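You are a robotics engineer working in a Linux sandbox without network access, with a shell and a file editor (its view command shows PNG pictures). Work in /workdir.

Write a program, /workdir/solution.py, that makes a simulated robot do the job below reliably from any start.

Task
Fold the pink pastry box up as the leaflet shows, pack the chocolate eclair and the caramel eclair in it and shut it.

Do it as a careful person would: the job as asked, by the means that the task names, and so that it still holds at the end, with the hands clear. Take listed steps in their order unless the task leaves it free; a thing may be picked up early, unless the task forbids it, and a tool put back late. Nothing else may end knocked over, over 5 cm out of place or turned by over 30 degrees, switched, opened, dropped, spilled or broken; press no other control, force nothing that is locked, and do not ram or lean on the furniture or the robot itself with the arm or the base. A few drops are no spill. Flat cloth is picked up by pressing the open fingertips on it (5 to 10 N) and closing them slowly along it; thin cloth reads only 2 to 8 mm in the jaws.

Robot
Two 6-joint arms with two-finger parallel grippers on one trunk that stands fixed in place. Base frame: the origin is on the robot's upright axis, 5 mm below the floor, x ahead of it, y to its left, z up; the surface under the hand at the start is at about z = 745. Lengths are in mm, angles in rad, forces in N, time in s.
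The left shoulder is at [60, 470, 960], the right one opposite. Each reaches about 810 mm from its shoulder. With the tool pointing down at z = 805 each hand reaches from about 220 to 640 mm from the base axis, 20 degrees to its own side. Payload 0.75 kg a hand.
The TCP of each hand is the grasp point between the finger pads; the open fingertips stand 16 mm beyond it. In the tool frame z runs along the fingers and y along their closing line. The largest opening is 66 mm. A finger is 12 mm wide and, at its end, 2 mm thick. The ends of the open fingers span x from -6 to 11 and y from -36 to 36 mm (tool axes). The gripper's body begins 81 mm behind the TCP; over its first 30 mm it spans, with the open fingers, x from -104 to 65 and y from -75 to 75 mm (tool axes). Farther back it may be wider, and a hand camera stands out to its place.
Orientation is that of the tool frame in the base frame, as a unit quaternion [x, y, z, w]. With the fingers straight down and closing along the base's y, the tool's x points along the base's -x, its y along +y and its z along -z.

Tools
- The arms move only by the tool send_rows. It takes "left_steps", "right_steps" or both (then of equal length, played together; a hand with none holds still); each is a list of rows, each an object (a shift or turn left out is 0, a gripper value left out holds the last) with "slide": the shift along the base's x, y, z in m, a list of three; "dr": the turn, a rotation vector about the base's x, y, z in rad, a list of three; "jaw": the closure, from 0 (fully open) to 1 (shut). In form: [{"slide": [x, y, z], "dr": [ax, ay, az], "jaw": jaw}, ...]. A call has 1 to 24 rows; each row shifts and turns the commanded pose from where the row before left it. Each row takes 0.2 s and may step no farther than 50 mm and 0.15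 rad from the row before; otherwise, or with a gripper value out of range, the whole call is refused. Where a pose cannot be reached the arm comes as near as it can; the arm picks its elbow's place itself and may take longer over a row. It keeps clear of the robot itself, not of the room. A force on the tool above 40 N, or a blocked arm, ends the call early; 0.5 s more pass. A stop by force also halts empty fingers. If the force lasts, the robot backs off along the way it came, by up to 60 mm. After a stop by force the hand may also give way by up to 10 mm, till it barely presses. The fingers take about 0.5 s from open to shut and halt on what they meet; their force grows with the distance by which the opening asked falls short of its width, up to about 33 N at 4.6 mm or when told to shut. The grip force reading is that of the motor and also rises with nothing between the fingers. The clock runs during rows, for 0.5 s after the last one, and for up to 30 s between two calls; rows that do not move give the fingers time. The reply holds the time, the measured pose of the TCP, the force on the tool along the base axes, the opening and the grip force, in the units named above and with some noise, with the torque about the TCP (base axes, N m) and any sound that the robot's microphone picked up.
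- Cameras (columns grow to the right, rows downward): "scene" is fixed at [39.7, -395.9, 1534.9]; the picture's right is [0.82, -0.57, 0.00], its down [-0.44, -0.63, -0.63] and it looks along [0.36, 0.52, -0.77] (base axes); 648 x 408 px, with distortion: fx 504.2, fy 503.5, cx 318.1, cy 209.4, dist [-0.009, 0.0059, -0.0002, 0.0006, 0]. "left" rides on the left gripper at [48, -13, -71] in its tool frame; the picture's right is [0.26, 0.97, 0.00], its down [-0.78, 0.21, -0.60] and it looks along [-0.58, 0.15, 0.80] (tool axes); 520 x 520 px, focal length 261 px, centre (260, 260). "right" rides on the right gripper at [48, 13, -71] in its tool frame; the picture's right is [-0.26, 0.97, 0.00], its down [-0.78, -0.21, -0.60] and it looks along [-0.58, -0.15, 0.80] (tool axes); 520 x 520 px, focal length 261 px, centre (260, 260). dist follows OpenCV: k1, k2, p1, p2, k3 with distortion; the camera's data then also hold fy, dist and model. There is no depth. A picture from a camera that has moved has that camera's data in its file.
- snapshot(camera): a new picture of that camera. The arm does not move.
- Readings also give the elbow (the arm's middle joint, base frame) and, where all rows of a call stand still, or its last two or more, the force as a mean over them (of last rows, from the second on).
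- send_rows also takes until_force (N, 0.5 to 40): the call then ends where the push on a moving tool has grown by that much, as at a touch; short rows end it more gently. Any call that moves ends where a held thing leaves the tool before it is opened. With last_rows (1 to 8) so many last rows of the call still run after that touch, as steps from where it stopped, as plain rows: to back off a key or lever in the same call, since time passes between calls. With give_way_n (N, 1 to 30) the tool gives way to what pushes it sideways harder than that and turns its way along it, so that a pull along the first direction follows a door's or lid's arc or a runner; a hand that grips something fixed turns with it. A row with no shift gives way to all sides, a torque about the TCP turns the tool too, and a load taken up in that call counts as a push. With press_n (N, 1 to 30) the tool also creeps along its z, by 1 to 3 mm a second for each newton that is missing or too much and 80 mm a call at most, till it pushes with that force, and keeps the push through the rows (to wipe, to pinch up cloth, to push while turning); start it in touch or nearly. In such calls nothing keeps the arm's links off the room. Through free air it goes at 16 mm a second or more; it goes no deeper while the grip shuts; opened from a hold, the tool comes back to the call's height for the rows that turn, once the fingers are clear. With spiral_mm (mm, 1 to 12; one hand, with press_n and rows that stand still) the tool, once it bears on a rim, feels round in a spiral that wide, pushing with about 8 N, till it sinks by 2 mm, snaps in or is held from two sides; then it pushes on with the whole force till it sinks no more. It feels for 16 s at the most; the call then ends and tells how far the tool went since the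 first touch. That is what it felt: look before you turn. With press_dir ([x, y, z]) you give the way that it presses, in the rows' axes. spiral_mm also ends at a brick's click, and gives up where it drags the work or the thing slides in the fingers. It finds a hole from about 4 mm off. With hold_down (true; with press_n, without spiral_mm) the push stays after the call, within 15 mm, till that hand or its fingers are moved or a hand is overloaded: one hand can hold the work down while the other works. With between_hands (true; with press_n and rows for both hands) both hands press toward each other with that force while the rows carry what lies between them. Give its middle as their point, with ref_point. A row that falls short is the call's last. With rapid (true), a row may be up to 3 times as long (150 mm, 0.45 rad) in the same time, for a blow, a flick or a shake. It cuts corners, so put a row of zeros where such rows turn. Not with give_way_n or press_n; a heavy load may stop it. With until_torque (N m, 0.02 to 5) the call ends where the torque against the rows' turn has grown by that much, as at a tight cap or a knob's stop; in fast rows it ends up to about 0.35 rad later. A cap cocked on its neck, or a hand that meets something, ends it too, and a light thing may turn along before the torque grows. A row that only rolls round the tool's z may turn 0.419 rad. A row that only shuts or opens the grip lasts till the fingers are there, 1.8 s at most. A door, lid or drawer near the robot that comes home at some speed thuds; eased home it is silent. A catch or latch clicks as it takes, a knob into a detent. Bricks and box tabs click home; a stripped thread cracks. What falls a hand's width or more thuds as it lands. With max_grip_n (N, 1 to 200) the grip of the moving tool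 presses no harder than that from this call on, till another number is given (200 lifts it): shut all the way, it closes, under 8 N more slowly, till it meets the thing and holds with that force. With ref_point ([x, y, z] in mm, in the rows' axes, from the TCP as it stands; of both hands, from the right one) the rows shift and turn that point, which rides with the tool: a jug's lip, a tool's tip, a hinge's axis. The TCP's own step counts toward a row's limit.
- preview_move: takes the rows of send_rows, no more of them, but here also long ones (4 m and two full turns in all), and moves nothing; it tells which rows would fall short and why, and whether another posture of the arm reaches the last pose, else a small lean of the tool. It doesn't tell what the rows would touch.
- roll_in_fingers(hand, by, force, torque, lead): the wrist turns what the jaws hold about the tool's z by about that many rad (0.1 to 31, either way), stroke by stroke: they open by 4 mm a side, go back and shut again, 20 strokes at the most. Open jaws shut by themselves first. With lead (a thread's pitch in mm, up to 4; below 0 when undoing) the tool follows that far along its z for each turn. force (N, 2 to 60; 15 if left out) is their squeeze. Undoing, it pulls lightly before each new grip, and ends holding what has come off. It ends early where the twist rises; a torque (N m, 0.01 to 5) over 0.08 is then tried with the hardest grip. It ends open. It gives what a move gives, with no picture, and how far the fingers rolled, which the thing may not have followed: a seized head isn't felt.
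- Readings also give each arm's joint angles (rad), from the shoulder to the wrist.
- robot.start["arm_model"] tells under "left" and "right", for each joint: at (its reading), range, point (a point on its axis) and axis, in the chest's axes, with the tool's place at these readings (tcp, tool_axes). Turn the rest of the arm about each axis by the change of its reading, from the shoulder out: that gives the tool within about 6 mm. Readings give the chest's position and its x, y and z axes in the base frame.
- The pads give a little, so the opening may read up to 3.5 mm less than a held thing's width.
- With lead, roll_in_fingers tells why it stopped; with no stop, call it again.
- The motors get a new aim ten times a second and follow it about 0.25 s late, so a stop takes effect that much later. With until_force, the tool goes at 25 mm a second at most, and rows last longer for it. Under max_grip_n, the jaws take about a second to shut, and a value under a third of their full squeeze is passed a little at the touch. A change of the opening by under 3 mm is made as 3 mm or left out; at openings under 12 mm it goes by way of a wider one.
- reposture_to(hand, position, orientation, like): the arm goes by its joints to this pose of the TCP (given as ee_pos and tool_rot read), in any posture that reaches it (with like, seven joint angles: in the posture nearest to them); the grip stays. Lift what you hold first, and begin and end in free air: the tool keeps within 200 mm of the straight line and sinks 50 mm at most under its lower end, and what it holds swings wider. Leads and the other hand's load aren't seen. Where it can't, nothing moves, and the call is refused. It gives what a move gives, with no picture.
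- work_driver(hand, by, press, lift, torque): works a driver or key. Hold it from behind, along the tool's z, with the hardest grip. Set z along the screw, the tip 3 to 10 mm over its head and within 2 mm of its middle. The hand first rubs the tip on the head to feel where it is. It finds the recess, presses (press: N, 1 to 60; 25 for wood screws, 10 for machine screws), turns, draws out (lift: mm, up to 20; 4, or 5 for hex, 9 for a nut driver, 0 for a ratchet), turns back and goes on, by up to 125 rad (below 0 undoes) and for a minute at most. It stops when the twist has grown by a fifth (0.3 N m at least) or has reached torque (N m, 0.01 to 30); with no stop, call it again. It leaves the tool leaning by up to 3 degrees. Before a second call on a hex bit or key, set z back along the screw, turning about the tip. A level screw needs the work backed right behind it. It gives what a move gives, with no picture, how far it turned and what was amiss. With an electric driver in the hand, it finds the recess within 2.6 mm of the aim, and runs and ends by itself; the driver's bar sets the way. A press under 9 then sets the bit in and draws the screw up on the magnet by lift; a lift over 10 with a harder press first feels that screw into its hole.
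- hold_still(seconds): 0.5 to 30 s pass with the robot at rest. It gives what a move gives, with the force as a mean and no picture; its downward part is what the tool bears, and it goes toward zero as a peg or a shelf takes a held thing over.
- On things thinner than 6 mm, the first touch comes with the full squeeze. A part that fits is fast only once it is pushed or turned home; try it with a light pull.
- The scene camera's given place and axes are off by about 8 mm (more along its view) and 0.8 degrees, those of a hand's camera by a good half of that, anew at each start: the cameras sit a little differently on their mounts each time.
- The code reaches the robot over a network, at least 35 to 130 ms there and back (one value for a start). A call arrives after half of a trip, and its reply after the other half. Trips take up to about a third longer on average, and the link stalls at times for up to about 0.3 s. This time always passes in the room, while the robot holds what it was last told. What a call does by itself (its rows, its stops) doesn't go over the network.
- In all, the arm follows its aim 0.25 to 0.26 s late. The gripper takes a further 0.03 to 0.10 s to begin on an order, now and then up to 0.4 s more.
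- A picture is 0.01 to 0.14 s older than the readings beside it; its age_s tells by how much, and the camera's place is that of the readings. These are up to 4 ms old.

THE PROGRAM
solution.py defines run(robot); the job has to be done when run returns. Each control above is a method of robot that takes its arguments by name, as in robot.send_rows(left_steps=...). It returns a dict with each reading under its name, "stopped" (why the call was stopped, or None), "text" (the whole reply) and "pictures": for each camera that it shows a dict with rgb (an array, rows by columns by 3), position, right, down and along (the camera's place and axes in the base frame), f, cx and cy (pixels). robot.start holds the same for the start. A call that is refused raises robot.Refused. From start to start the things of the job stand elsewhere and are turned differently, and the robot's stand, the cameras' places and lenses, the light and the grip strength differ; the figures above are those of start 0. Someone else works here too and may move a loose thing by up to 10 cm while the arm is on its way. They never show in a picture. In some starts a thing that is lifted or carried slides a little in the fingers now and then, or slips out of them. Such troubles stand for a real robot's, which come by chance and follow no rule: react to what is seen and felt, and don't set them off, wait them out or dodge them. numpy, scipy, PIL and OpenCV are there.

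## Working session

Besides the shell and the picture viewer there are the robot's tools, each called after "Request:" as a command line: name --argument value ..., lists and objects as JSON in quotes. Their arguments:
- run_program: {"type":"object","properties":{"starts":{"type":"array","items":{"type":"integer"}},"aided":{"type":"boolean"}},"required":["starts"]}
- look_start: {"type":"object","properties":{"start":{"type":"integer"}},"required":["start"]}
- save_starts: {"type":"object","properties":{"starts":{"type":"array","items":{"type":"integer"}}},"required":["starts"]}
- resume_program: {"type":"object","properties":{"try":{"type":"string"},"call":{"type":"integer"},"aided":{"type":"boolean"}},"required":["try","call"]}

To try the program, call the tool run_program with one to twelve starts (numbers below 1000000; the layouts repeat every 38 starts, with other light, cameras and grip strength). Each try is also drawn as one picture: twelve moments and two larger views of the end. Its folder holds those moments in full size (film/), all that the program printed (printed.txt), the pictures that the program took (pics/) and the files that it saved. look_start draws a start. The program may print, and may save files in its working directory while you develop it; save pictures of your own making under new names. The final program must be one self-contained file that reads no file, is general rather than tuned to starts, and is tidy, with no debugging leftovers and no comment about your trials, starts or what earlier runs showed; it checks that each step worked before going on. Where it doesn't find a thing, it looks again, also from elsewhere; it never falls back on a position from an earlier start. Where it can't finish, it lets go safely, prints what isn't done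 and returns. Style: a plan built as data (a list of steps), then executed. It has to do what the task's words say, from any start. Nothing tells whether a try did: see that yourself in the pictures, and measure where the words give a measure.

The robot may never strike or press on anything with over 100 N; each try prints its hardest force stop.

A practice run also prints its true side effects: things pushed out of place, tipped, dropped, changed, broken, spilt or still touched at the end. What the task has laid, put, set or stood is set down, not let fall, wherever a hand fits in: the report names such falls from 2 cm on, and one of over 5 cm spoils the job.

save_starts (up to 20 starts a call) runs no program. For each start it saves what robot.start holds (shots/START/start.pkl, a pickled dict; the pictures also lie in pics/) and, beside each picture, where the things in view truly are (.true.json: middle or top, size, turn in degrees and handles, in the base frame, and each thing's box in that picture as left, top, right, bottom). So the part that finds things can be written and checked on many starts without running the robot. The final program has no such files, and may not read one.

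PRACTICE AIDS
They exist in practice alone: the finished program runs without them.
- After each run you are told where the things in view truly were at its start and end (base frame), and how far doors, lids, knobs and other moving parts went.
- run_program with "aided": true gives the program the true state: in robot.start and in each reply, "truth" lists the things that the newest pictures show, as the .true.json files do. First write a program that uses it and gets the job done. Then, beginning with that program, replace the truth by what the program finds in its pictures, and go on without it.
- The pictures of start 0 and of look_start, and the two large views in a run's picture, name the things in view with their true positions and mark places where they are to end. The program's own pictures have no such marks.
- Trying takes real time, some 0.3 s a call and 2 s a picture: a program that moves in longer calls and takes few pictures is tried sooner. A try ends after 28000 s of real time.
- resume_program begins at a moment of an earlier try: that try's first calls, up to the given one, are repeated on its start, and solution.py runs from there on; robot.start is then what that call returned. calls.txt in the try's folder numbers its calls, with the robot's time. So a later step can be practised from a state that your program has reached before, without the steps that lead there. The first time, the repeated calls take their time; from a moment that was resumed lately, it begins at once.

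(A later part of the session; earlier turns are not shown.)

```bash
cd /workdir && cat src/a_kin.py src/b_shape.py src/b_tbox.py
```

```text
"""Fold the pastry box, pack both eclairs and shut it. Lengths are in mm, angles in rad unless named otherwise."""
import heapq
import re
from collections import namedtuple

import cv2
import numpy as np
from scipy.ndimage import distance_transform_edt, grey_erosion, map_coordinates
from scipy.optimize import least_squares
from scipy.spatial import ConvexHull
from scipy.spatial.transform import Rotation

# ---------------------------------------------------------------- geometry

HANDS = LEFT, RIGHT = "left", "right"
SIDE = {"left": 1, "right": -1}
OTHER = {"left": "right", "right": "left"}


def vec(*values):
    return np.array(values, float)


def unit(v):
    v = np.asarray(v, float)
    return v / np.linalg.norm(v, axis=-1, keepdims=True)


def rot(v):
    return cv2.Rodrigues(np.asarray(v, float))[0]


def rotvec(R):
    return Rotation.from_matrix(R).as_rotvec()


def rot_y(a):
    return rot((0, a, 0))


def rot_z(a):
    return rot((0, 0, a))


def pose(p=(0, 0, 0), R=np.eye(3)):
    T = np.eye(4)
    T[:3, :3], T[:3, 3] = R, p
    return T


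def nudge(x):
    return pose(x[:3], rot(x[3:6]))


def inv(T):
    return pose(-T[:3, :3].T @ T[:3, 3], T[:3, :3].T)


def apply(T, points):
    return np.asarray(points, float) @ T[:3, :3].T + T[:3, 3]


def difference(A, B):
    """Shift and turn that lead from pose B to pose A."""
    return np.r_[A[:3, 3] - B[:3, 3], rotvec(A[:3, :3] @ B[:3, :3].T)]


def blend(A, B, t):
    d = difference(B, A) * t
    return pose(A[:3, 3] + d[:3], rot(d[3:]) @ A[:3, :3])


def slid(place, x, y, turn):
    return pose(place[:3, 3] + (x, y, 0), rot_z(turn) @ place[:3, :3])


def yaw_of(T):
    return np.arctan2(T[1, 0], T[0, 0])


def wrap(a):
    return (a + np.pi) % (2 * np.pi) - np.pi


def axes_from(z, x):
    z = unit(z)
    x = unit(np.asarray(x, float) - z * np.dot(x, z))
    return np.column_stack([x, np.cross(z, x), z])


def cos(degrees):
    return np.cos(np.radians(degrees))


def sin(degrees):
    return np.sin(np.radians(degrees))


def tool(heading, tilt, camera_side):
    """Tool axes with the fingers tilted from straight down toward a heading, both in degrees."""
    return axes_from((cos(heading) * sin(tilt), sin(heading) * sin(tilt), -cos(tilt)), camera_side)


def rolled_tool(heading, tilt, roll):
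    """The same with the camera rolled away from the underside by so many degrees."""
    return tool(heading, tilt, (-cos(heading), -sin(heading), -0.3)) @ rot_z(np.radians(roll))


# ---------------------------------------------------------------- arms

JOINT_LOW = vec(-3.054, -1.815, 0.035, -3.054, -1.832, -3.054)
JOINT_HIGH = vec(3.054, 1.2217, 3.106, 3.054, 2.199, 3.054)
UPPER_ARM, ELBOW_CRANK, FOREARM, WRIST_TO_TCP = 305.85, 0.19595, 300.0, 199.7
STRAIGHTEST = 0.4
SOFTNESS = vec(7, 4.2, 2.7, 12, 6, 20) / 1000
SAG = vec(0, 3.25, 1.8, 10, 8, 0) / 1000
FRICTION = vec(2.7, 10, 2.5, 2.5, 4, 3) / 1000
LOAD_FRICTION = vec(0, 1.25, 1.7, 0, 0, 0) / 1000
TIP = pose((3.2, 0, 16.3))
OPEN = 66.0


def shoulder(hand):
    return vec(60, 470 * SIDE[hand], 960)


def heading_to(hand, point):
    return np.degrees(np.arctan2(*(point - shoulder(hand))[1::-1]))


def links(hand, q):
    """Elbow, wrist and TCP pose of the nominal arm."""
    m = -SIDE[hand]
    waist = rot_z(m * q[0])
    elbow = shoulder(hand) + waist @ rot_y(q[1] + ELBOW_CRANK)[:, 2] * UPPER_ARM
    fore = waist @ rot_y(q[1] + q[2])
    wrist = elbow + fore[:, 2] * FOREARM
    R = fore @ rot_z(m * q[3]) @ rot_y(q[4]) @ rot_z(m * q[5])
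    return elbow, wrist, pose(wrist + R[:, 2] * WRIST_TO_TCP, R)


def forward(hand, q):
    return links(hand, q)[2]


def inverse(hand, T):
    """Joint angles of the nominal arm for a TCP pose, or None beyond its reach."""
    m = -SIDE[hand]
    w = T[:3, 3] - T[:3, 2] * WRIST_TO_TCP - shoulder(hand)
    d = np.linalg.norm(w)
    if d >= UPPER_ARM + FOREARM:
        return None
    azimuth = np.arctan2(w[1], w[0])
    lean = np.arctan2(np.hypot(w[0], w[1]), w[2]) - np.arccos((UPPER_ARM**2 + d * d - FOREARM**2) / (2 * UPPER_ARM * d))
    bend = np.arccos((d * d - UPPER_ARM**2 - FOREARM**2) / (2 * UPPER_ARM * FOREARM))
    M = (rot_z(azimuth) @ rot_y(lean + bend)).T @ T[:3, :3]
    return vec(m * azimuth, lean - ELBOW_CRANK, bend + ELBOW_CRANK, m * np.arctan2(M[1, 2], M[0, 2]),
               np.arccos(np.clip(M[2, 2], -1, 1)), m * np.arctan2(M[2, 1], -M[2, 0]))


def joint_lines(hand, q):
    """A point on each joint's axis, and the axis."""
    m = -SIDE[hand]
    elbow, wrist, T = links(hand, q)
    waist = rot_z(m * q[0])
    fore = waist @ rot_y(q[1] + q[2])
    points = np.array([shoulder(hand), shoulder(hand), elbow, wrist, wrist, wrist])
    return points, np.array([(0, 0, m), waist[:, 1], waist[:, 1], m * fore[:, 2],
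                             (fore @ rot_z(m * q[3]))[:, 1], m * T[:3, 2]])


def weight_torques(hand, q):
    """Rough torques (N m) that the arm's own weight puts on its joints."""
    elbow, wrist, T = links(hand, q)
    points, axes = joint_lines(hand, q)
    torques = np.zeros(6)
    for newtons, centre, joints in ((7.8, 0.3 * points[0] + 0.7 * elbow, 2), (7.4, 0.45 * elbow + 0.55 * wrist, 3),
                                    (7.4, wrist + T[:3, :3] @ (-12, 0, 75), 6)):
        torques[:joints] += (np.cross(centre - points, (0, 0, -newtons)) * axes).sum(1)[:joints] / 1000
    return torques


def jacobian(hand, q):
    """Shift and turn of the fingertips for each joint's turn."""
    points, axes = joint_lines(hand, q)
    return np.hstack([np.cross(axes, (forward(hand, q) @ TIP)[:3, 3] - points), axes]).T


def nominal_mount(hand):
    s = SIDE[hand]
    return pose((49.3, -12 * s, -71.2), axes_from((-0.577, 0.1525 * s, 0.802), (0.256 * s, 0.967, 0)))


class Arm:
    """One arm's calibration: it relates joint readings to where the fingertips truly are."""

    def __init__(self, hand):
        self.hand = hand
        self.offsets = np.zeros(6)
        self.base = np.eye(4)
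        self.mount = nominal_mount(hand)

    def tip(self, q):
        return self.base @ forward(self.hand, q + self.offsets) @ TIP

    def camera(self, q):
        return self.base @ forward(self.hand, q + self.offsets) @ self.mount

    def postures(self, tip, margin=0.04):
        """All joint readings that put the fingertips at a pose."""
        q = inverse(self.hand, inv(self.base) @ tip @ inv(TIP))
        if q is None or q[2] < STRAIGHTEST:
            return []
        both = [q - self.offsets, np.r_[q[:3], wrap(q[3] + np.pi), -q[4], wrap(q[5] + np.pi)] - self.offsets]
        return [q for q in both if (q > JOINT_LOW + margin).all() and (q < JOINT_HIGH - margin).all()]

    def follow(self, tip, last):
        """Joint readings close to the last ones for a pose. At limits and at a straight wrist the turn gives way."""
        target = inv(self.base) @ tip
        weights = vec(10, 10, 10, 50, 50, 50)
        steady = vec(0.1, 0.1, 0.1, 5, 0.1, 0.1)
        low, high = np.maximum(JOINT_LOW + 0.04, (-9, -9, STRAIGHTEST, -9, -9, -9)), JOINT_HIGH - 0.04
        q = last.copy()
        for _ in range(12):
            J = jacobian(self.hand, q + self.offsets) * weights[:, None]
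            miss = difference(target, forward(self.hand, q + self.offsets) @ TIP)
            over = q - np.clip(q, low, high)
            wall = 1e6 * (over != 0)
            step = np.linalg.solve(J.T @ J + np.diag(steady**2 + wall), J.T @ (miss * weights) - steady**2 * (q - last) - wall * over)
            q += step / max(1, np.abs(step).max() / 0.25)
            if np.abs(step).max() < 1e-3:
                break
        return q, difference(tip, self.tip(q))


# ---------------------------------------------------------------- clearances

def block(*values):
    """Every combination of one value from each list."""
    return np.stack(np.meshgrid(*values, indexing="ij"), -1).reshape(-1, len(values)).astype(float)


class Solid:
    """A convex part, given as its faces' planes and as points along its edges."""

    def __init__(self, corners, step=9.0):
        hull = ConvexHull(corners)
        self.corners = corners
        self.planes = np.unique(hull.equations.round(4), axis=0)
        edges = {tuple(sorted((face[i - 1], face[i]))) for face in hull.simplices for i in range(3)}
        self.points = np.unique(np.vstack([
            np.linspace(corners[a], corners[b], 2 + int(np.linalg.norm(corners[a] - corners[b]) / step)) for a, b in edges]), axis=0)

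    def distance(self, points):
        return (points @ self.planes[:, :3].T + self.planes[:, 3]).max(-1)


FINGER = np.vstack([block((-5, 5), (0, 2), (0,)), block((-23, 15), (5, 22), (-50,)),
                    block((-30, 27), (6, 26), (-65,)), block((-22, 18), (6, 26), (-92,))])
FINGERS = {side: Solid(FINGER * (1, side, 1), 5.0) for side in (-1, 1)}
HAND_BODY = {hand: [Solid(block(*extent), 14.0) for extent in (
    ((-20, 20), (-76, 76), (-120, -92)), ((18, 63), (-12 * SIDE[hand] - 13, -12 * SIDE[hand] + 13), (-113, -87)),
    ((-117, -58), (-31, 31), (-155, -107)), ((-60, 20), (-22, 22), (-160, -105)), ((-32, 32), (-32, 32), (-240, -150)))]
    for hand in HANDS}
LIMBS = [Solid(block((-90, 45), (-50, 50), (-60, 340)), 40), Solid(block((-36, 36), (-36, 36), (0, 300)), 40)]
STAND = Solid(block((-250, 175), (-605, 605), (795, 837)), 60)


def hand_parts(hand, T, gap):
    """The fingers and then the body of a hand, each with its pose."""
    return ([(FINGERS[side], T @ pose((0, side * gap / 2, 0))) for side in (-1, 1)]
            + [(solid, T) for solid in HAND_BODY[hand]])


def limb_parts(hand, q):
    elbow, wrist, _ = links(hand, q)
    return [(solid, pose(a, axes_from(b - a, wrist - shoulder(hand))))
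            for solid, a, b in zip(LIMBS, (shoulder(hand), elbow), (elbow, wrist))]


def points_of(parts):
    return np.vstack([apply(T, solid.points) for solid, T in parts])


def distance_to(parts, points):
    return np.min([solid.distance(apply(inv(T), points)) for solid, T in parts], axis=0)


def hands_apart(a, b):
    return min(distance_to(a, points_of(b)).min(), distance_to(b, points_of(a)).min())


# ---------------------------------------------------------------- the box
# Box frame: the origin is under the floor's middle, x runs to the right, y toward the lid and z up.

CARD = 3.0


class Panel:
    """A convex piece of the blank, given as it lies flat, and the crease that joins it to its parent."""

    def __init__(self, parent, crease, outline):
        self.parent = parent
        self.outline = np.array(outline, float)
        self.pivot = vec(*crease, CARD / 2)
        self.axis = np.cross(unit((*crease, 0)), (0, 0, 1)) if parent else None
        self.solid = Solid(np.vstack([np.c_[self.outline, np.full(len(outline), z)] for z in (0, CARD)]))
        low, high = self.outline.min(0), self.outline.max(0)
        grid = block(np.arange(low[0] + 4, high[0], 9), np.arange(low[1] + 4, high[1], 9), (CARD / 2,))
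        rim = np.vstack([np.linspace(a, b, 2 + int(np.linalg.norm(a - b) / 5)) for a, b in zip(self.outline, np.roll(self.outline, 1, 0))])
        self.points = np.vstack([grid[self.solid.distance(grid) < 0], np.c_[rim, np.full(len(rim), CARD / 2)]])


def mirrored(half):
    return half + [(-x, y) for x, y in reversed(half)]


PANELS = {
    "floor": Panel(None, (0, 0), mirrored([(83.2, -51.5), (83.2, 51.5)])),
    "front": Panel("floor", (0, -51.5), mirrored([(80, -106.5), (80, -51.5)])),
    "back": Panel("floor", (0, 51.5), mirrored([(80, 51.5), (80, 106.5)])),
    "lid": Panel("back", (0, 106.5), mirrored([(71.9, 106.5), (71.9, 206.1)])),
    "flap": Panel("lid", (0, 206.1), mirrored([(67.3, 206.1), (67.2, 233.7), (65.4, 241.4), (60.8, 248), (54.5, 252.4), (46.5, 254.5)])),
}
PANELS.update({
    f"{hand} {name}": Panel(parent.format(hand), vec(-SIDE[hand] * crease, 0), np.array(outline) * (-SIDE[hand], 1))
    for hand in HANDS for name, parent, crease, outline in (
        ("front ear", "front", 80, [(80, -104.5), (102, -103.1), (127.3, -88.7), (127.3, -58.9), (122.4, -54.6), (80, -55)]),
        ("back ear", "back", 80, [(80, 55), (122.4, 54.6), (127.3, 58.9), (127.3, 88.7), (102, 103.1), (80, 104.5)]),
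        ("outer", "floor", 83.2, [(83.2, -53), (138.3, -53), (138.3, 53), (83.2, 53)]),
        ("top", "{} outer", 138.3, [(138.3, -49), (145.1, -48.7), (145.1, 48.7), (138.3, 49)]),
        ("inner", "{} top", 145.1, [(145.1, -48.7), (198.1, -46), (198.1, 46), (145.1, 48.7)]),
        ("wing", "lid", 71.9, [(71.9, 108.8), (83.6, 112.1), (94.1, 119), (106.5, 132.7), (117.8, 151.3), (117.7, 183.4), (71.9, 199.5)]))})


def folded(angles):
    """Each panel's pose in the box frame, for crease angles in degrees."""
    frames = {"floor": np.eye(4)}
    for name, panel in PANELS.items():
        if panel.parent:
            R = rot(panel.axis * np.radians(angles.get(name, 0)))
            frames[name] = frames[panel.parent] @ pose(panel.pivot - R @ panel.pivot, R)
    return frames


def box_points(place, angles):
    return np.vstack([apply(place @ T, PANELS[name].points) for name, T in folded(angles).items()])
```

```bash
cd /workdir && cat src/c_rig.py
```

```text
# ---------------------------------------------------------------- motion

LEVERS = vec(500, 500, 450, 200, 220, 120)
WEIGHTS = vec(1, 1, 1, 100, 100, 100)
GIVE = 0.3
DETOURS = vec((0, 0, 50), (0, 0, 120), (0, 70, 20), (-40, 70, 90), (-40, 150, 60), (0, 120, 200))


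class Failure(Exception):
    """A step could not be done."""


Key = namedtuple("Key", "T gap force", defaults=(None, (0, 0, 0)))
Key.__doc__ = "A fingertip pose, the opening there (None: as before) and the force that the hand exerts."


def closure(gap):
    return float(np.clip(1 - gap / OPEN, 0, 1))


def row_number(text):
    found = re.search(r"rows? (\d+)", str(text))
    return max(1, int(found.group(1))) if found else 1


class Rig:
    """Moves the fingertips of both hands along true poses, making up for the joints' friction."""

    def __init__(self, robot):
        self.robot = robot
        self.reply = robot.start
        self.arms = {hand: Arm(hand) for hand in HANDS}
        self.aim, self.command, self.adrift = {}, {}, set()
        self.drag = {hand: np.zeros(6) for hand in HANDS}
        self.force = {hand: np.zeros(3) for hand in HANDS}
        self.opening = {hand: OPEN for hand in HANDS}
        self.sounds = []
        self.lose_track()

    def note(self, reply):
        self.reply = reply
        self.sounds += [str(value) for key, value in reply.items() if "sound" in key or "heard" in key]

    def joints(self, hand):
        listed = np.delete(self.reply[hand + "_joint angles"], 2)
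        read = pose(self.reply[hand + "_ee_pos"], Rotation.from_quat(self.reply[hand + "_tool_rot"]).as_matrix())
        points, axes = joint_lines(hand, listed)
        J = np.hstack([np.cross(axes, read[:3, 3] - points), axes]).T * WEIGHTS[:, None]
        miss = difference(read, forward(hand, listed)) * WEIGHTS
        return listed + np.linalg.solve(J.T @ J + 900 * np.eye(6), J.T @ miss)

    def tip(self, hand):
        return self.arms[hand].tip(self.joints(hand))

    def goal(self, hand):
        return self.arms[hand].tip(self.aim[hand])

    def gap(self, hand):
        return self.reply[hand + "_finger_gap"]

    def anchor(self, hand, q, T):
        """Gives the arm an absolute command, so that the rows that follow start from a known pose."""
        self.note(self.robot.reposture_to(hand=hand, position=T[:3, 3].tolist(), like=np.insert(q, 2, 0).tolist(),
                                          orientation=Rotation.from_matrix(T[:3, :3]).as_quat().tolist()))
        self.aim[hand], self.command[hand] = q, T
        self.adrift.discard(hand)

    def at_rest(self, hand):
        """The joint readings, and the command that keeps the arm there."""
        q = self.joints(hand)
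        return q, forward(hand, q - 0.75 * SAG * weight_torques(hand, q))

    def lose_track(self, hands=HANDS):
        for hand in hands:
            self.aim[hand], self.command[hand] = self.at_rest(hand)
            self.adrift.add(hand)

    def row(self, hand, q, gap, force):
        J = jacobian(hand, q) * WEIGHTS[:, None]
        loaded = q + SOFTNESS * (force @ J[:3]) / 1000
        change = q - self.aim[hand] + np.linalg.solve(J.T @ J + 25 * np.eye(6), GIVE * (force - self.force[hand]) @ J[:3])
        if self.force[hand][2] == force[2] < -5 and np.abs(q - self.aim[hand]).max() < 1e-4:
            change[1] = 0
        self.drag[hand], self.force[hand] = np.clip(self.drag[hand] + change / 0.001, -1, 1), force
        weight = weight_torques(hand, q)
        T = forward(hand, loaded + (FRICTION + LOAD_FRICTION * np.abs(weight)) * self.drag[hand] - SAG * weight)
        step = difference(T, self.command[hand])
        step /= max(1, np.linalg.norm(step[:3]) / 49, np.linalg.norm(step[3:]) / 0.148)
        old = self.command[hand]
        self.aim[hand], self.command[hand] = q, pose(old[:3, 3] + step[:3], rot(step[3:]) @ old[:3, :3])
        self.opening[hand] = gap
        return {"slide": (step[:3] / 1000).tolist(), "dr": step[3:].tolist(), "jaw": closure(gap)}

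    def play(self, paths):
        """Plays one (joints, opening, force) a row for each hand; a hand without a path holds still."""
        moving, count = list(paths), max(len(path) for path in paths.values())
        paths = {hand: paths.get(hand) or [(self.aim[hand], self.opening[hand], self.force[hand])] * count for hand in HANDS}
        done = 0
        while done < count:
            rows = {hand: [(self.row(hand, *state), self.aim[hand], self.command[hand]) for state in path[done:done + 24]]
                    for hand, path in paths.items()}
            self.note(self.robot.send_rows(**{hand + "_steps": [row[0] for row in rows[hand]] for hand in HANDS}))
            short = [row_number(value) for key, value in self.reply.items() if "out of reach" in key]
            if self.reply["stopped"]:
                done += self.rows_before_stop()
            elif short:
                # A row through a straight wrist can fall short; the arm gets past it by its joints.
                self.lose_track(moving)
                for hand in moving:
                    self.anchor(hand, *rows[hand][min(short) - 1][1:])
                done += min(short)
            else:
                done += 24

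    def rows_before_stop(self):
        """Card that slips out of the jaws doesn't end a move; any other stop does."""
        why = self.reply["stopped"]
        self.lose_track()
        if "left the tool" not in why:
            raise Failure(why)
        return row_number(why)

    def trace(self, tracks, speed=60, rows=1):
        """Moves each hand along straight lines through its keys, at a speed in mm a second. The hands keep in step."""
        tracks = {hand: [Key(self.goal(hand), self.opening[hand], self.force[hand]), *keys] for hand, keys in tracks.items()}
        turn, lengths = min(0.12, 0.04 + speed / 1000), []
        for keys in tracks.values():
            lengths.append([0])
            for i, (T, gap, force) in enumerate(keys[1:]):
                last, step = keys[i], difference(T, keys[i].T)
                keys[i + 1] = Key(T, last.gap if gap is None else gap, vec(*force))
                lengths[-1].append(max(np.linalg.norm(step[:3]) / (0.2 * speed), np.linalg.norm(step[3:]) / turn,
                                       abs(keys[i + 1].gap - last.gap) / 9, np.linalg.norm(force - last.force) / 5, 1e-3))
        marks = np.cumsum(np.max(lengths, 0))
        moments = np.interp(np.linspace(0, marks[-1], max(rows, int(np.ceil(marks[-1]))) + 1)[1:], marks, range(len(marks)))
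        paths = {hand: [(self.aim[hand],)] for hand in tracks}
        for moment in moments:
            states, i = {}, min(int(moment), len(marks) - 2)
            for hand, keys in tracks.items():
                a, b, t, last = keys[i], keys[i + 1], moment - i, paths[hand][-1][0]
                q, miss = self.arms[hand].follow(blend(a.T, b.T, t), last)
                if np.linalg.norm(miss[:3]) > 2 or np.linalg.norm(miss[3:]) > 0.3:
                    raise Failure(f"the {hand} hand cannot reach {b.T[:3, 3].round()}")
                states[hand] = last, q, a.gap + (b.gap - a.gap) * t, a.force + (b.force - a.force) * t
            pieces = 1 + int(max(np.abs(q - last).max() for last, q, _, _ in states.values()) / 0.25)
            for hand, (last, q, gap, force) in states.items():
                paths[hand] += [(between, gap, force) for between in np.linspace(last, q, pieces + 1)[1:]]
        self.play({hand: path[1:] for hand, path in paths.items()})

    def swing(self, hand, postures, gap):
        """Moves an arm by its joints through the given joint vectors."""
        path = [self.aim[hand]]
        for q in postures:
            poses = [forward(hand, p) for p in np.linspace(path[-1], q, 13)]
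            steps = np.array([difference(b, a) for a, b in zip(poses, poses[1:])]) * 12
            count = max(1, np.linalg.norm(steps[:, :3], axis=1).max() / 30, np.linalg.norm(steps[:, 3:], axis=1).max() / 0.135,
                        np.abs(q - path[-1]).max() / 0.2)
            path += [*np.linspace(path[-1], q, int(np.ceil(count)) + 1)[1:], q]
        self.play({hand: [(q, gap, np.zeros(3)) for q in path[1:]]})

    def wait(self, seconds):
        self.play({LEFT: [(self.aim[LEFT], self.opening[LEFT], self.force[LEFT])] * round(seconds / 0.2)})

    def grip(self, hand, gap, newtons):
        """Sets one hand's opening, and the most that its fingers may squeeze from now on."""
        self.opening[hand] = gap
        self.note(self.robot.send_rows(**{hand + "_steps": [{"jaw": closure(gap)}]}, max_grip_n=newtons))
        if self.reply["stopped"]:
            self.rows_before_stop()

    def lag(self, hand):
        return np.linalg.norm(difference(self.tip(hand), self.goal(hand))[:3])

    def posture(self, hand, tip, later=()):
        """The joint readings for a pose from which the later poses can be followed best."""
        arm = self.arms[hand]

        def strain(q):
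            cost = 0.05 * (q[3]**2 + 0.5 * q[5]**2 + np.abs(q - self.aim[hand]).max())
            for a, b in zip([tip, *later], later):
                steps = 1 + int(np.abs(difference(b, a) * WEIGHTS).max() / 20)
                for t in np.linspace(0, 1, steps + 1)[1:]:
                    last, (q, miss) = q, arm.follow(blend(a, b, t), q)
                    cost += ((q - last)**2).sum() + np.linalg.norm(miss * WEIGHTS) / 10
            return cost

        ends = arm.postures(tip)
        if not ends:
            raise Failure(f"the {hand} hand cannot reach {tip[:3, 3].round()}")
        return min(ends, key=strain)

    def clearance(self, hand, q, gap, obstacles, table):
        """How far a hand and its forearm stay from obstacle points, from the table and from the robot's stand."""
        parts = hand_parts(hand, self.arms[hand].tip(q), gap)
        own = points_of(parts)
        elbow, wrist, _ = links(hand, q)
        along = np.clip((obstacles - elbow) @ (wrist - elbow) / FOREARM**2, 0, 1)
        forearm = np.linalg.norm(obstacles - elbow - along[:, None] * (wrist - elbow), axis=1).min() - 35
        return min(distance_to(parts, obstacles).min(), forearm, STAND.distance(own).min(), own[:, 2].min() - table)

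    def travel(self, hand, end, gap, obstacles, table):
        """Takes an arm to a posture by the shortest clear way through a few raised or withdrawn ones."""
        if hand in self.adrift:
            self.anchor(hand, *self.at_rest(hand))
        arm, start = self.arms[hand], self.aim[hand]
        widest = max(gap, self.gap(hand))
        tight = [(arm.tip(q)[:3, 3], self.clearance(hand, q, widest, obstacles, table)) for q in (start, end)]

        def free(a, b):
            for q in np.linspace(a, b, 3 + int(np.abs((b - a) * LEVERS).max() / 12))[1:]:
                needed = min(15, *(room - 1.5 + 0.1 * np.linalg.norm(arm.tip(q)[:3, 3] - p) for p, room in tight))
                if self.clearance(hand, q, widest, obstacles, table) < needed:
                    return False
            return True

        nodes = [start, end]
        for q in np.linspace(start, end, 3):
            T = arm.tip(q)
            for shift in [-50 * T[:3, 2], *(DETOURS * (1, SIDE[hand], 1))]:
                nodes.append(np.clip(arm.follow(pose(shift) @ T, q)[0], JOINT_LOW + 0.04, JOINT_HIGH - 0.04))
        apart = np.linalg.norm((np.array(nodes)[:, None] - nodes) * LEVERS, axis=2) + 30
        routes, reached = [(0, 0, [0])], set()
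        while routes:
            _, length, route = heapq.heappop(routes)
            if route[-1] in reached or len(route) > 1 and not free(nodes[route[-2]], nodes[route[-1]]):
                continue
            if route[-1] == 1:
                return self.swing(hand, [nodes[i] for i in route[1:]], gap)
            reached.add(route[-1])
            for i in set(range(len(nodes))) - reached:
                heapq.heappush(routes, (length + apart[route[-1], i] + apart[i, 1], length + apart[route[-1], i], route + [i]))
        raise Failure(f"the {hand} hand finds no clear way to {arm.tip(end)[:3, 3].round()}")
```

```bash
cd /workdir && cat src/d_see.py src/e_things.py
```

```text
# ---------------------------------------------------------------- pictures

PINK = 0.17


def given_pose(picture):
    return pose(picture["position"], axes_from(picture["along"], picture["right"]))


def sample(image, pixels, outside=0.0, order=1):
    return map_coordinates(image, [pixels[..., 1], pixels[..., 0]], order=order, cval=outside)


def search(score, points, place, reach, turn, step, halvings=3):
    """The best score of a thing's points as it slides and turns about a place, and where it is; from coarse to fine."""
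    radius = np.sqrt((points[:, :2]**2).sum(1).mean())

    def tries(about, reach, turn, step):
        span = np.arange(-round(reach / step), round(reach / step) + 1) * step
        shifts, turns = block(span, span, (0,)), round(turn * radius / step)
        for a in np.arange(-turns, turns + 1) * step / radius:
            scores = score(apply(slid(about, 0, 0, a), points) + shifts[:, None])
            scores -= 5e-5 * (np.linalg.norm(shifts, axis=1) + radius * abs(a))
            yield scores.max(), slid(about, *shifts[scores.argmax(), :2], a)

    best = heapq.nlargest(5, tries(place, reach, turn, step), key=lambda t: t[0])
    for fine in step / 2**np.arange(1, halvings + 1):
        best = [max(tries(T, 2 * fine, fine / radius, fine), key=lambda t: t[0]) for _, T in best]
    return max(best, key=lambda t: t[0])


class View:
    """A picture with the true pose of its camera and a mask of what the robot's own parts hide."""

    def __init__(self, picture, T, parts=()):
        self.T = T
        self.focal = vec(picture["f"], picture.get("fy", picture["f"]))
        self.centre = vec(picture["cx"], picture["cy"]) - 0.5
        rgb = np.ascontiguousarray(picture["rgb"])
        if "dist" in picture:
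            rgb = cv2.undistort(rgb, np.vstack([np.c_[np.diag(self.focal), self.centre], (0, 0, 1)]), vec(*picture["dist"]))
        self.rgb = cv2.GaussianBlur(rgb.astype(np.float32), (0, 0), 0.8)
        red, green, blue = cv2.split(self.rgb)
        self.light = (red + green + blue) / 3
        self.magenta = red + blue - 2 * green
        self.pinkness = np.log((red + 15) * (blue + 15) / (green + 15)**2)
        hidden = np.zeros(red.shape, np.uint8)
        for solid, place in parts:
            points = apply(place, solid.points)
            points = points[apply(inv(T), points)[:, 2] > 4]
            if len(points):
                cv2.fillConvexPoly(hidden, cv2.convexHull(np.clip(self.pixels(points), -3e4, 3e4).astype(np.int32)), 1)
        self.hidden = cv2.dilate(hidden, np.ones((7, 7))).astype(np.float32)
        pink = (self.pinkness > PINK) & (self.magenta > 14)
        self.votes = np.where(pink, 1, -1.0 * (self.light > 60)) * (1 - self.hidden)

    def pixels(self, points):
        local = apply(inv(self.T), points)
        return self.centre + self.focal * local[..., :2] / np.maximum(local[..., 2:], 1e-3)

    def rays(self, pixels):
        flat = (pixels - self.centre) / self.focal
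        return np.concatenate([flat, np.ones_like(flat[..., :1])], -1) @ self.T[:3, :3].T

    def across(self, points, along, outward):
        """For points on edges: their pixels, the edges' outward normals there, and how moving a point shifts it along that."""
        pixels = self.pixels(points)
        normals = unit((self.pixels(points + 0.1 * along) - pixels)[:, ::-1] * (1, -1) + 1e-12)
        slopes = np.column_stack([((self.pixels(points + 0.1 * e) - pixels) * normals).sum(1) * 10 for e in np.eye(3)])
        sign = np.where((slopes * outward).sum(1, keepdims=True) < 0, -1, 1)
        return pixels, normals * sign, slopes * sign

    def pink_edges(self, pixels, normals, reach):
        """How far along each normal the pink ends; NaN where it doesn't within reach."""
        steps = np.arange(-np.ceil(reach.max()) - 3, reach.max() + 3.1, 0.5)
        lines = pixels[:, None] + normals[:, None] * steps[:, None]
        magenta, pinkness = sample(self.magenta, lines), sample(self.pinkness, lines)
        seen = sample(self.hidden, lines, 1, 0) == 0
        drop, steps = magenta[:, 4:-8] - magenta[:, 8:-4], steps[6:-6]
        fits = ((np.maximum(pinkness[:, :-12], pinkness[:, 3:-9]) > PINK + 0.04) & seen[:, :-12] & seen[:, 12:] & (drop > 7)
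                & (np.minimum(pinkness[:, 9:-3], pinkness[:, 12:]) < PINK + 0.02) & (np.abs(steps) <= reach[:, None])
                & (drop >= np.roll(drop, 1, 1)) & (drop > np.roll(drop, -1, 1)))
        best = np.where(fits, np.abs(steps) / reach[:, None] - drop / 40, 9).argmin(1)
        rows = np.arange(len(best))
        a, b, c = (drop[rows, (best + k) % len(steps)] for k in (-1, 0, 1))
        return np.where(fits[rows, best], steps[best] + 0.25 * (a - c) / np.minimum(a - 2 * b + c, -1e-6), np.nan)


def finger_mount(hand, pictures):
    """Where a hand's camera sits on its tool, from the edges of the open fingers in its pictures."""
    view = View({**pictures[0], "rgb": np.mean([p["rgb"] for p in pictures], 0)}, inv(TIP) @ nominal_mount(hand))
    nominal = view.T
    edges = (((4.9, 34.95, 0), (13.4, 53.35, -42), (0, 1, 0.4), 14), ((-3.2, 32.9, 0), (3.2, 32.9, 0), (0, -1, 0), 6),
             ((-4.85, 32.9, 0), (-24.65, 38.4, -55), (-1, -1, 0), 14))
    points, along, outward = np.transpose([
        vec(p, unit(np.subtract(b, a)), out) * (1, side, 1)
        for side in (-1, 1) for a, b, out, count in edges for p in np.linspace(a, b, count + 2)[1:-1]], (1, 0, 2))
    normals = view.across(points, along, outward)[1]
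    shifts = block(*[np.arange(-15, 15.1, 1.5)] * 3)
    tried, shade = view.pixels(points - shifts[:, None]), cv2.GaussianBlur(np.log(view.light + 15), (0, 0), 2)
    contrast = sample(shade, np.clip(tried + 4 * normals, 0, 519)) - sample(shade, np.clip(tried - 4 * normals, 0, 519))
    x = np.r_[shifts[np.clip(contrast, -1, 0.7).mean(1).argmax()], 0, 0, 0]

    def misses(x):
        view.T = pose(nominal[:3, 3] + x[:3], rot(x[3:]) @ nominal[:3, :3])
        return np.r_[((view.pixels(points) - found) * normals).sum(1) * clear, x / vec(8, 8, 8, 0.012, 0.012, 0.012)]

    found, clear = 0, 0
    for reach in (8, 5, 3):
        misses(x)
        pixels, steps = view.pixels(points), np.arange(-reach, reach + 0.1, 0.25)
        light = sample(view.light, pixels[:, None] + normals[:, None] * steps[:, None])
        rise = light[:, 6:] - light[:, :-6]
        found = pixels + normals * steps[rise.argmax(1) + 3, None]
        clear = (rise.max(1) > 10) & (np.abs(pixels - view.centre) < 250).all(1)
        x = least_squares(misses, x, loss="cauchy", x_scale="jac").x
    misses(x)
    return TIP @ view.T


# ---------------------------------------------------------------- seeing the box

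NAMES = list(PANELS)


def lineage(name):
    return [name] + lineage(PANELS[name].parent) if name else []


def edge_samples():
    """Points along both faces' rims: place, direction, outward normal, panel number, and whether the card is cut there."""
    rows = []
    for number, panel in enumerate(PANELS.values()):
        for a, b in zip(panel.outline, np.roll(panel.outline, -1, 0)):
            along, count = unit((*(b - a), 0)), int(np.linalg.norm(b - a) / 5)
            out = np.cross(along, (0, 0, 1))
            out *= np.sign(out[:2] @ (a - panel.outline.mean(0)))
            for x, y in np.linspace(a, b, 2 * count + 1)[1::2]:
                cut = all(other.solid.distance(vec(x, y, CARD / 2) + out) > 0 for other in PANELS.values())
                if not (abs(x) < 13 and y < -100 or abs(y) < 12 and abs(x) > 190):
                    rows += [(x, y, z, *along, *out, number, cut) for z in (0, CARD)]
    rows = np.array(rows)
    return rows[:, :3], rows[:, 3:6], rows[:, 6:9], rows[:, 9].astype(int), rows[:, 10] > 0


EDGE_POINTS, EDGE_ALONG, EDGE_OUT, EDGE_PANEL, EDGE_CUT = edge_samples()


def first_hit(frames, eye, rays):
    """The number of the panel that each ray meets first, or -1."""
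    depths = [np.full(len(rays), 1e8)]
    for panel, T in zip(PANELS.values(), frames):
        planes = panel.solid.planes
        rate = rays @ T[:3, :3] @ planes[:, :3].T + 1e-12
        depth = -(planes[:, :3] @ apply(inv(T), eye) + planes[:, 3]) / rate
        enter, leave = np.where(rate < 0, depth, 0).max(1), np.where(rate > 0, depth, 1e9).min(1)
        depths.append(np.where(enter < leave, enter, 1e9))
    return np.argmin(depths, 0) - 1


def visible_edges(view, frames):
    """The rim samples at which pink should end in a view: numbers, points, pixels, normals and slopes."""
    turns, eye = frames[EDGE_PANEL, :3, :3], view.T[:3, 3]
    points, along, out = (np.einsum("nij,nj->ni", turns, v) for v in (EDGE_POINTS, EDGE_ALONG, EDGE_OUT))
    points = points + frames[EDGE_PANEL, :3, 3]
    pixels, normals, slopes = view.across(points, along, out)
    facing = ((eye - points) * turns[:, :, 2]).sum(1) * (EDGE_POINTS[:, 2] - CARD / 2) > 0
    keep = np.flatnonzero((facing | ~EDGE_CUT) & (sample(view.hidden, pixels, 1, 0) == 0))
    inside, beside, beyond = (first_hit(frames, eye, view.rays(pixels[keep] + k * normals[keep])) for k in (-1.5, 1.5, 3))
    own = EDGE_PANEL[keep]
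    keep = keep[(inside == own) & ((beside < 0) & (beyond < 0) | (beside == own) & EDGE_CUT[keep])]
    return keep, points[keep], pixels[keep], normals[keep], slopes[keep]


def scan_box(views, place, angles, reach, turn):
    """The place within reach at which the most of the box falls on pink."""
    def score(points):
        votes = np.hstack([sample(view.votes, view.pixels(points), 0, 0) for view in views])
        return np.minimum(votes, 2 * votes).mean(1)

    return search(score, box_points(np.eye(4), angles)[::13], place, reach, turn, 20)[1]


class Sighting:
    """The box's place and creases, fitted to the card's edges in some views.

    spread is how far off the place may be (x, y, turn), doubts the same in degrees for the creases that may have moved,
    and play for each camera's pose (shift, turn).
    """

    def __init__(self, views, place, angles, spread, doubts, play=(0.8, 0.004)):
        self.views, self.before, self.creases = views, (place, angles), list(doubts)
        self.prior = np.r_[spread, list(doubts.values()), np.tile(np.repeat(play, 3), len(views))]
        x = np.zeros(len(self.prior))
        for width in (1, 0.7, 0.45, 0.3, 0.18, 0.1, 0.04, 0, 0):
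            self.adopt(x)
            J, misses, noise, self.samples = (np.concatenate(c) for c in zip(*(self.match(i, width) for i in range(len(views)))))
            weights = np.nan_to_num(0.3 / noise**2 / (1 + (misses / noise / 2)**2)**2)
            self.covariance = np.linalg.inv(J.T @ (J * weights[:, None]) + np.diag(self.prior**-2.0))
            x += self.covariance @ (J.T @ (weights * np.nan_to_num(misses)) - x / self.prior**2)
        self.adopt(x)
        self.matched = np.abs(misses) < 3 * noise
        self.errors = dict(zip(["x", "y", "turn"] + self.creases, np.sqrt(np.diag(self.covariance))))

    def adopt(self, x):
        place, angles = self.before
        self.place = slid(place, *x[:3])
        self.angles = {**angles, **{name: angles.get(name, 0) + change for name, change in zip(self.creases, x[3:])}}
        self.seen_at = [self.place @ nudge(own) for own in x[3 + len(self.creases):].reshape(-1, 6)]

    def match(self, index, width):
        view, place = self.views[index], self.seen_at[index]
        frames = place @ np.array(list(folded(self.angles).values()))
        samples, points, pixels, normals, slopes = visible_edges(view, frames)
        J = np.zeros((len(samples), len(self.prior)))
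        moments = np.cross(points - place[:3, 3], slopes)
        J[:, :3] = np.c_[slopes[:, :2], moments[:, 2]]
        for column, name in enumerate(self.creases, 3):
            T, moves = frames[NAMES.index(name)], np.array([name in lineage(other) for other in NAMES])[EDGE_PANEL[samples]]
            J[:, column] = np.radians(np.cross(points - apply(T, PANELS[name].pivot), slopes) @ T[:3, :3] @ PANELS[name].axis) * moves
        first = 3 + len(self.creases) + 6 * index
        J[:, first:first + 6] = np.c_[slopes @ place[:3, :3], moments @ place[:3, :3]]
        scale = np.linalg.norm(slopes, axis=1)
        loose = width * np.minimum(2.5 * np.linalg.norm(J * self.prior, axis=1), 60)
        misses = view.pink_edges(pixels, normals, 2 + scale + loose) if len(samples) else np.zeros(0)
        return J, misses, 0.3 + 0.25 * scale + loose / 5, samples

    def share(self, *names):
        """The share of the expected edge points, of the named panels or of all, that were found in their places."""
        chosen = np.isin(EDGE_PANEL[self.samples], [NAMES.index(name) for name in names or NAMES])
        return self.matched[chosen].sum() / (chosen.sum() + 2)


# ---------------------------------------------------------------- seeing the eclairs, the tray and the table

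KINDS = ("chocolate", "caramel")
ECLAIR = vec(101, 35, 25)
TRAY = vec(170, 160, 8)
TRAY_FLOOR = 4.0
CELL = 4.0


def sheet(size, step):
    """A grid of points over a rectangle."""
    return block(*(np.linspace(-s / 2, s / 2, 1 + int(np.ceil(s / step))) for s in size[:2]), (0,))


def find_eclair(views, kind, place, reach):
    """The pose of an eclair's middle, with x along it, within reach of a place at that height; or None."""
    points = sheet(ECLAIR + 20, 4)
    depth = ECLAIR[1] / 2 - np.hypot(np.maximum(np.abs(points[:, 0]) - (ECLAIR[0] - ECLAIR[1]) / 2, 0), points[:, 1])
    body, icing = np.clip((depth + 2) / 4, -1, 1), depth > 8
    maps = []
    for view in views:
        red, green, blue = cv2.split(view.rgb)
        golden = green + 15 > 1.6 * (blue + 15)
        brown = (green < 60) & (red > 1.1 * green + 3) & (view.magenta < 32) & ~golden
        brown = cv2.morphologyEx(brown.astype(np.float32), cv2.MORPH_CLOSE, np.ones((7, 7)))
        maps.append([image * (1 - view.hidden) for image in (
            2 * np.maximum(golden, brown) - 1, (golden - brown) * (1 if kind == "caramel" else -1))])

    def score(points):
        total = 0
        for view, (shape, colour) in zip(views, maps):
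            pixels = view.pixels(points)
            total += sample(shape, pixels) @ body / np.abs(body).sum() + 0.5 * sample(colour, pixels[:, icing]).mean(1)
        return total / len(views)

    best, found = search(score, points, place, reach, np.pi / 2, 12, 5)
    return found if best > 0.9 else None


def find_tray(views, place, reach):
    """The tray's pose within reach of a place on the table, from its bright rim; or None."""
    along = np.linspace(-0.42, 0.42, 14)
    rim = np.vstack([block((-0.5, 0.5), along, (0.8,)), block(along, (-0.5, 0.5), (0.8,))])
    points = np.vstack([rim * TRAY + (np.abs(rim) == 0.5) * np.sign(rim) * offset for offset in (-2, -6, 2, 6)])
    shades = [np.where(view.hidden > 0, np.nan, np.log(view.rgb.min(2) + 20)) for view in views]

    def score(points):
        inside, outside = np.split(np.array([sample(shade, view.pixels(points), np.nan) for view, shade in zip(views, shades)]), 2, 2)
        steps = np.clip((inside - outside) / 0.2, -1, 1)
        return np.nansum(steps, (0, 2)) / np.maximum(np.isfinite(steps).sum((0, 2)), len(rim) * len(views))

    best, found = search(score, points, place, reach, np.pi / 2, 7, 4)
    return found if best > 0.55 else None


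class Table:
    """A map of the table top. Only edges in its plane fall on the same cells in all views; they bound the free part."""

    CORNER = vec(120, -700)

    def __init__(self, views, height, covered):
        ground = block(np.arange(0, 720, CELL), np.arange(0, 1400, CELL), (0,)).reshape(180, 350, 3) + (*self.CORNER, height)
        slopes, pink = [], 0
        for view in views:
            pixels, ray = view.pixels(ground), ground - view.T[:3, 3]
            sharp = (sample(view.hidden, pixels, 1, 0) == 0) & ((ray**2).sum(2) < -6 * ray[..., 2] * view.focal[0])
            shade = np.where(sharp, np.log(sample(view.light, pixels) + 20), np.nan)
            slopes.append(np.dstack(np.gradient(shade)))
            pink = pink + (sample(view.magenta, pixels) > 35)
        slope = np.ma.median(np.ma.masked_invalid(slopes), 0)
        crisp = np.linalg.norm(slope.filled(0) - cv2.GaussianBlur(slope.filled(0), (0, 0), 2), axis=2)
        apart = self.distances(np.vstack(covered))
        own = apart < 20
        edges = cv2.dilate((((crisp > 0.028) | slope.mask[..., 0]) & ~own).astype(np.uint8), np.ones((3, 3)))
        _, labels, sizes, _ = cv2.connectedComponentsWithStats(edges)
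        edges *= (sizes[:, 2:4].max(1) * CELL > 60)[labels]
        free = apart < 8
        for points in covered:
            sight_lines = np.linspace(self.cells(points.mean(0)), self.cells(ground), 80, dtype=np.float32)
            free |= sample(edges, sight_lines, 0, 0).max(0) == 0
        free = distance_transform_edt(distance_transform_edt(free) < 10) <= 10
        leaflet = ~free & (distance_transform_edt((pink < 2) | (apart < 40)) * CELL < 90) & (ground[..., 0] > 380)
        self.inland = (distance_transform_edt(free) - distance_transform_edt(~free)) * CELL
        self.room = (distance_transform_edt(~leaflet) - distance_transform_edt(leaflet)) * CELL

    def cells(self, points):
        return (points[..., :2] - self.CORNER)[..., ::-1] / CELL

    def distances(self, points):
        """Each cell's distance from the nearest of the points."""
        empty = np.ones((180, 350), bool)
        columns, rows = np.clip(self.cells(points).round().astype(int), 0, (349, 179)).T
        empty[rows, columns] = False
        return distance_transform_edt(empty) * CELL

    def inside(self, points):
        """How far points lie inside the free part of the table."""
        return sample(self.inland, self.cells(points), -99)

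    def clear(self, points):
        """How far points stay from the leaflet's foot."""
        return sample(self.room, self.cells(points), 99)

    def fence(self, height):
        """Points that stand in for the leaflet, which leans away from the robot."""
        foot = np.argwhere((self.room < 0) & (self.room > -1.5 * CELL))[::5] * CELL + self.CORNER
        return np.vstack([np.c_[foot + (0.4 * up, 0), np.full(len(foot), height + up)] for up in range(0, 280, 30)])
```

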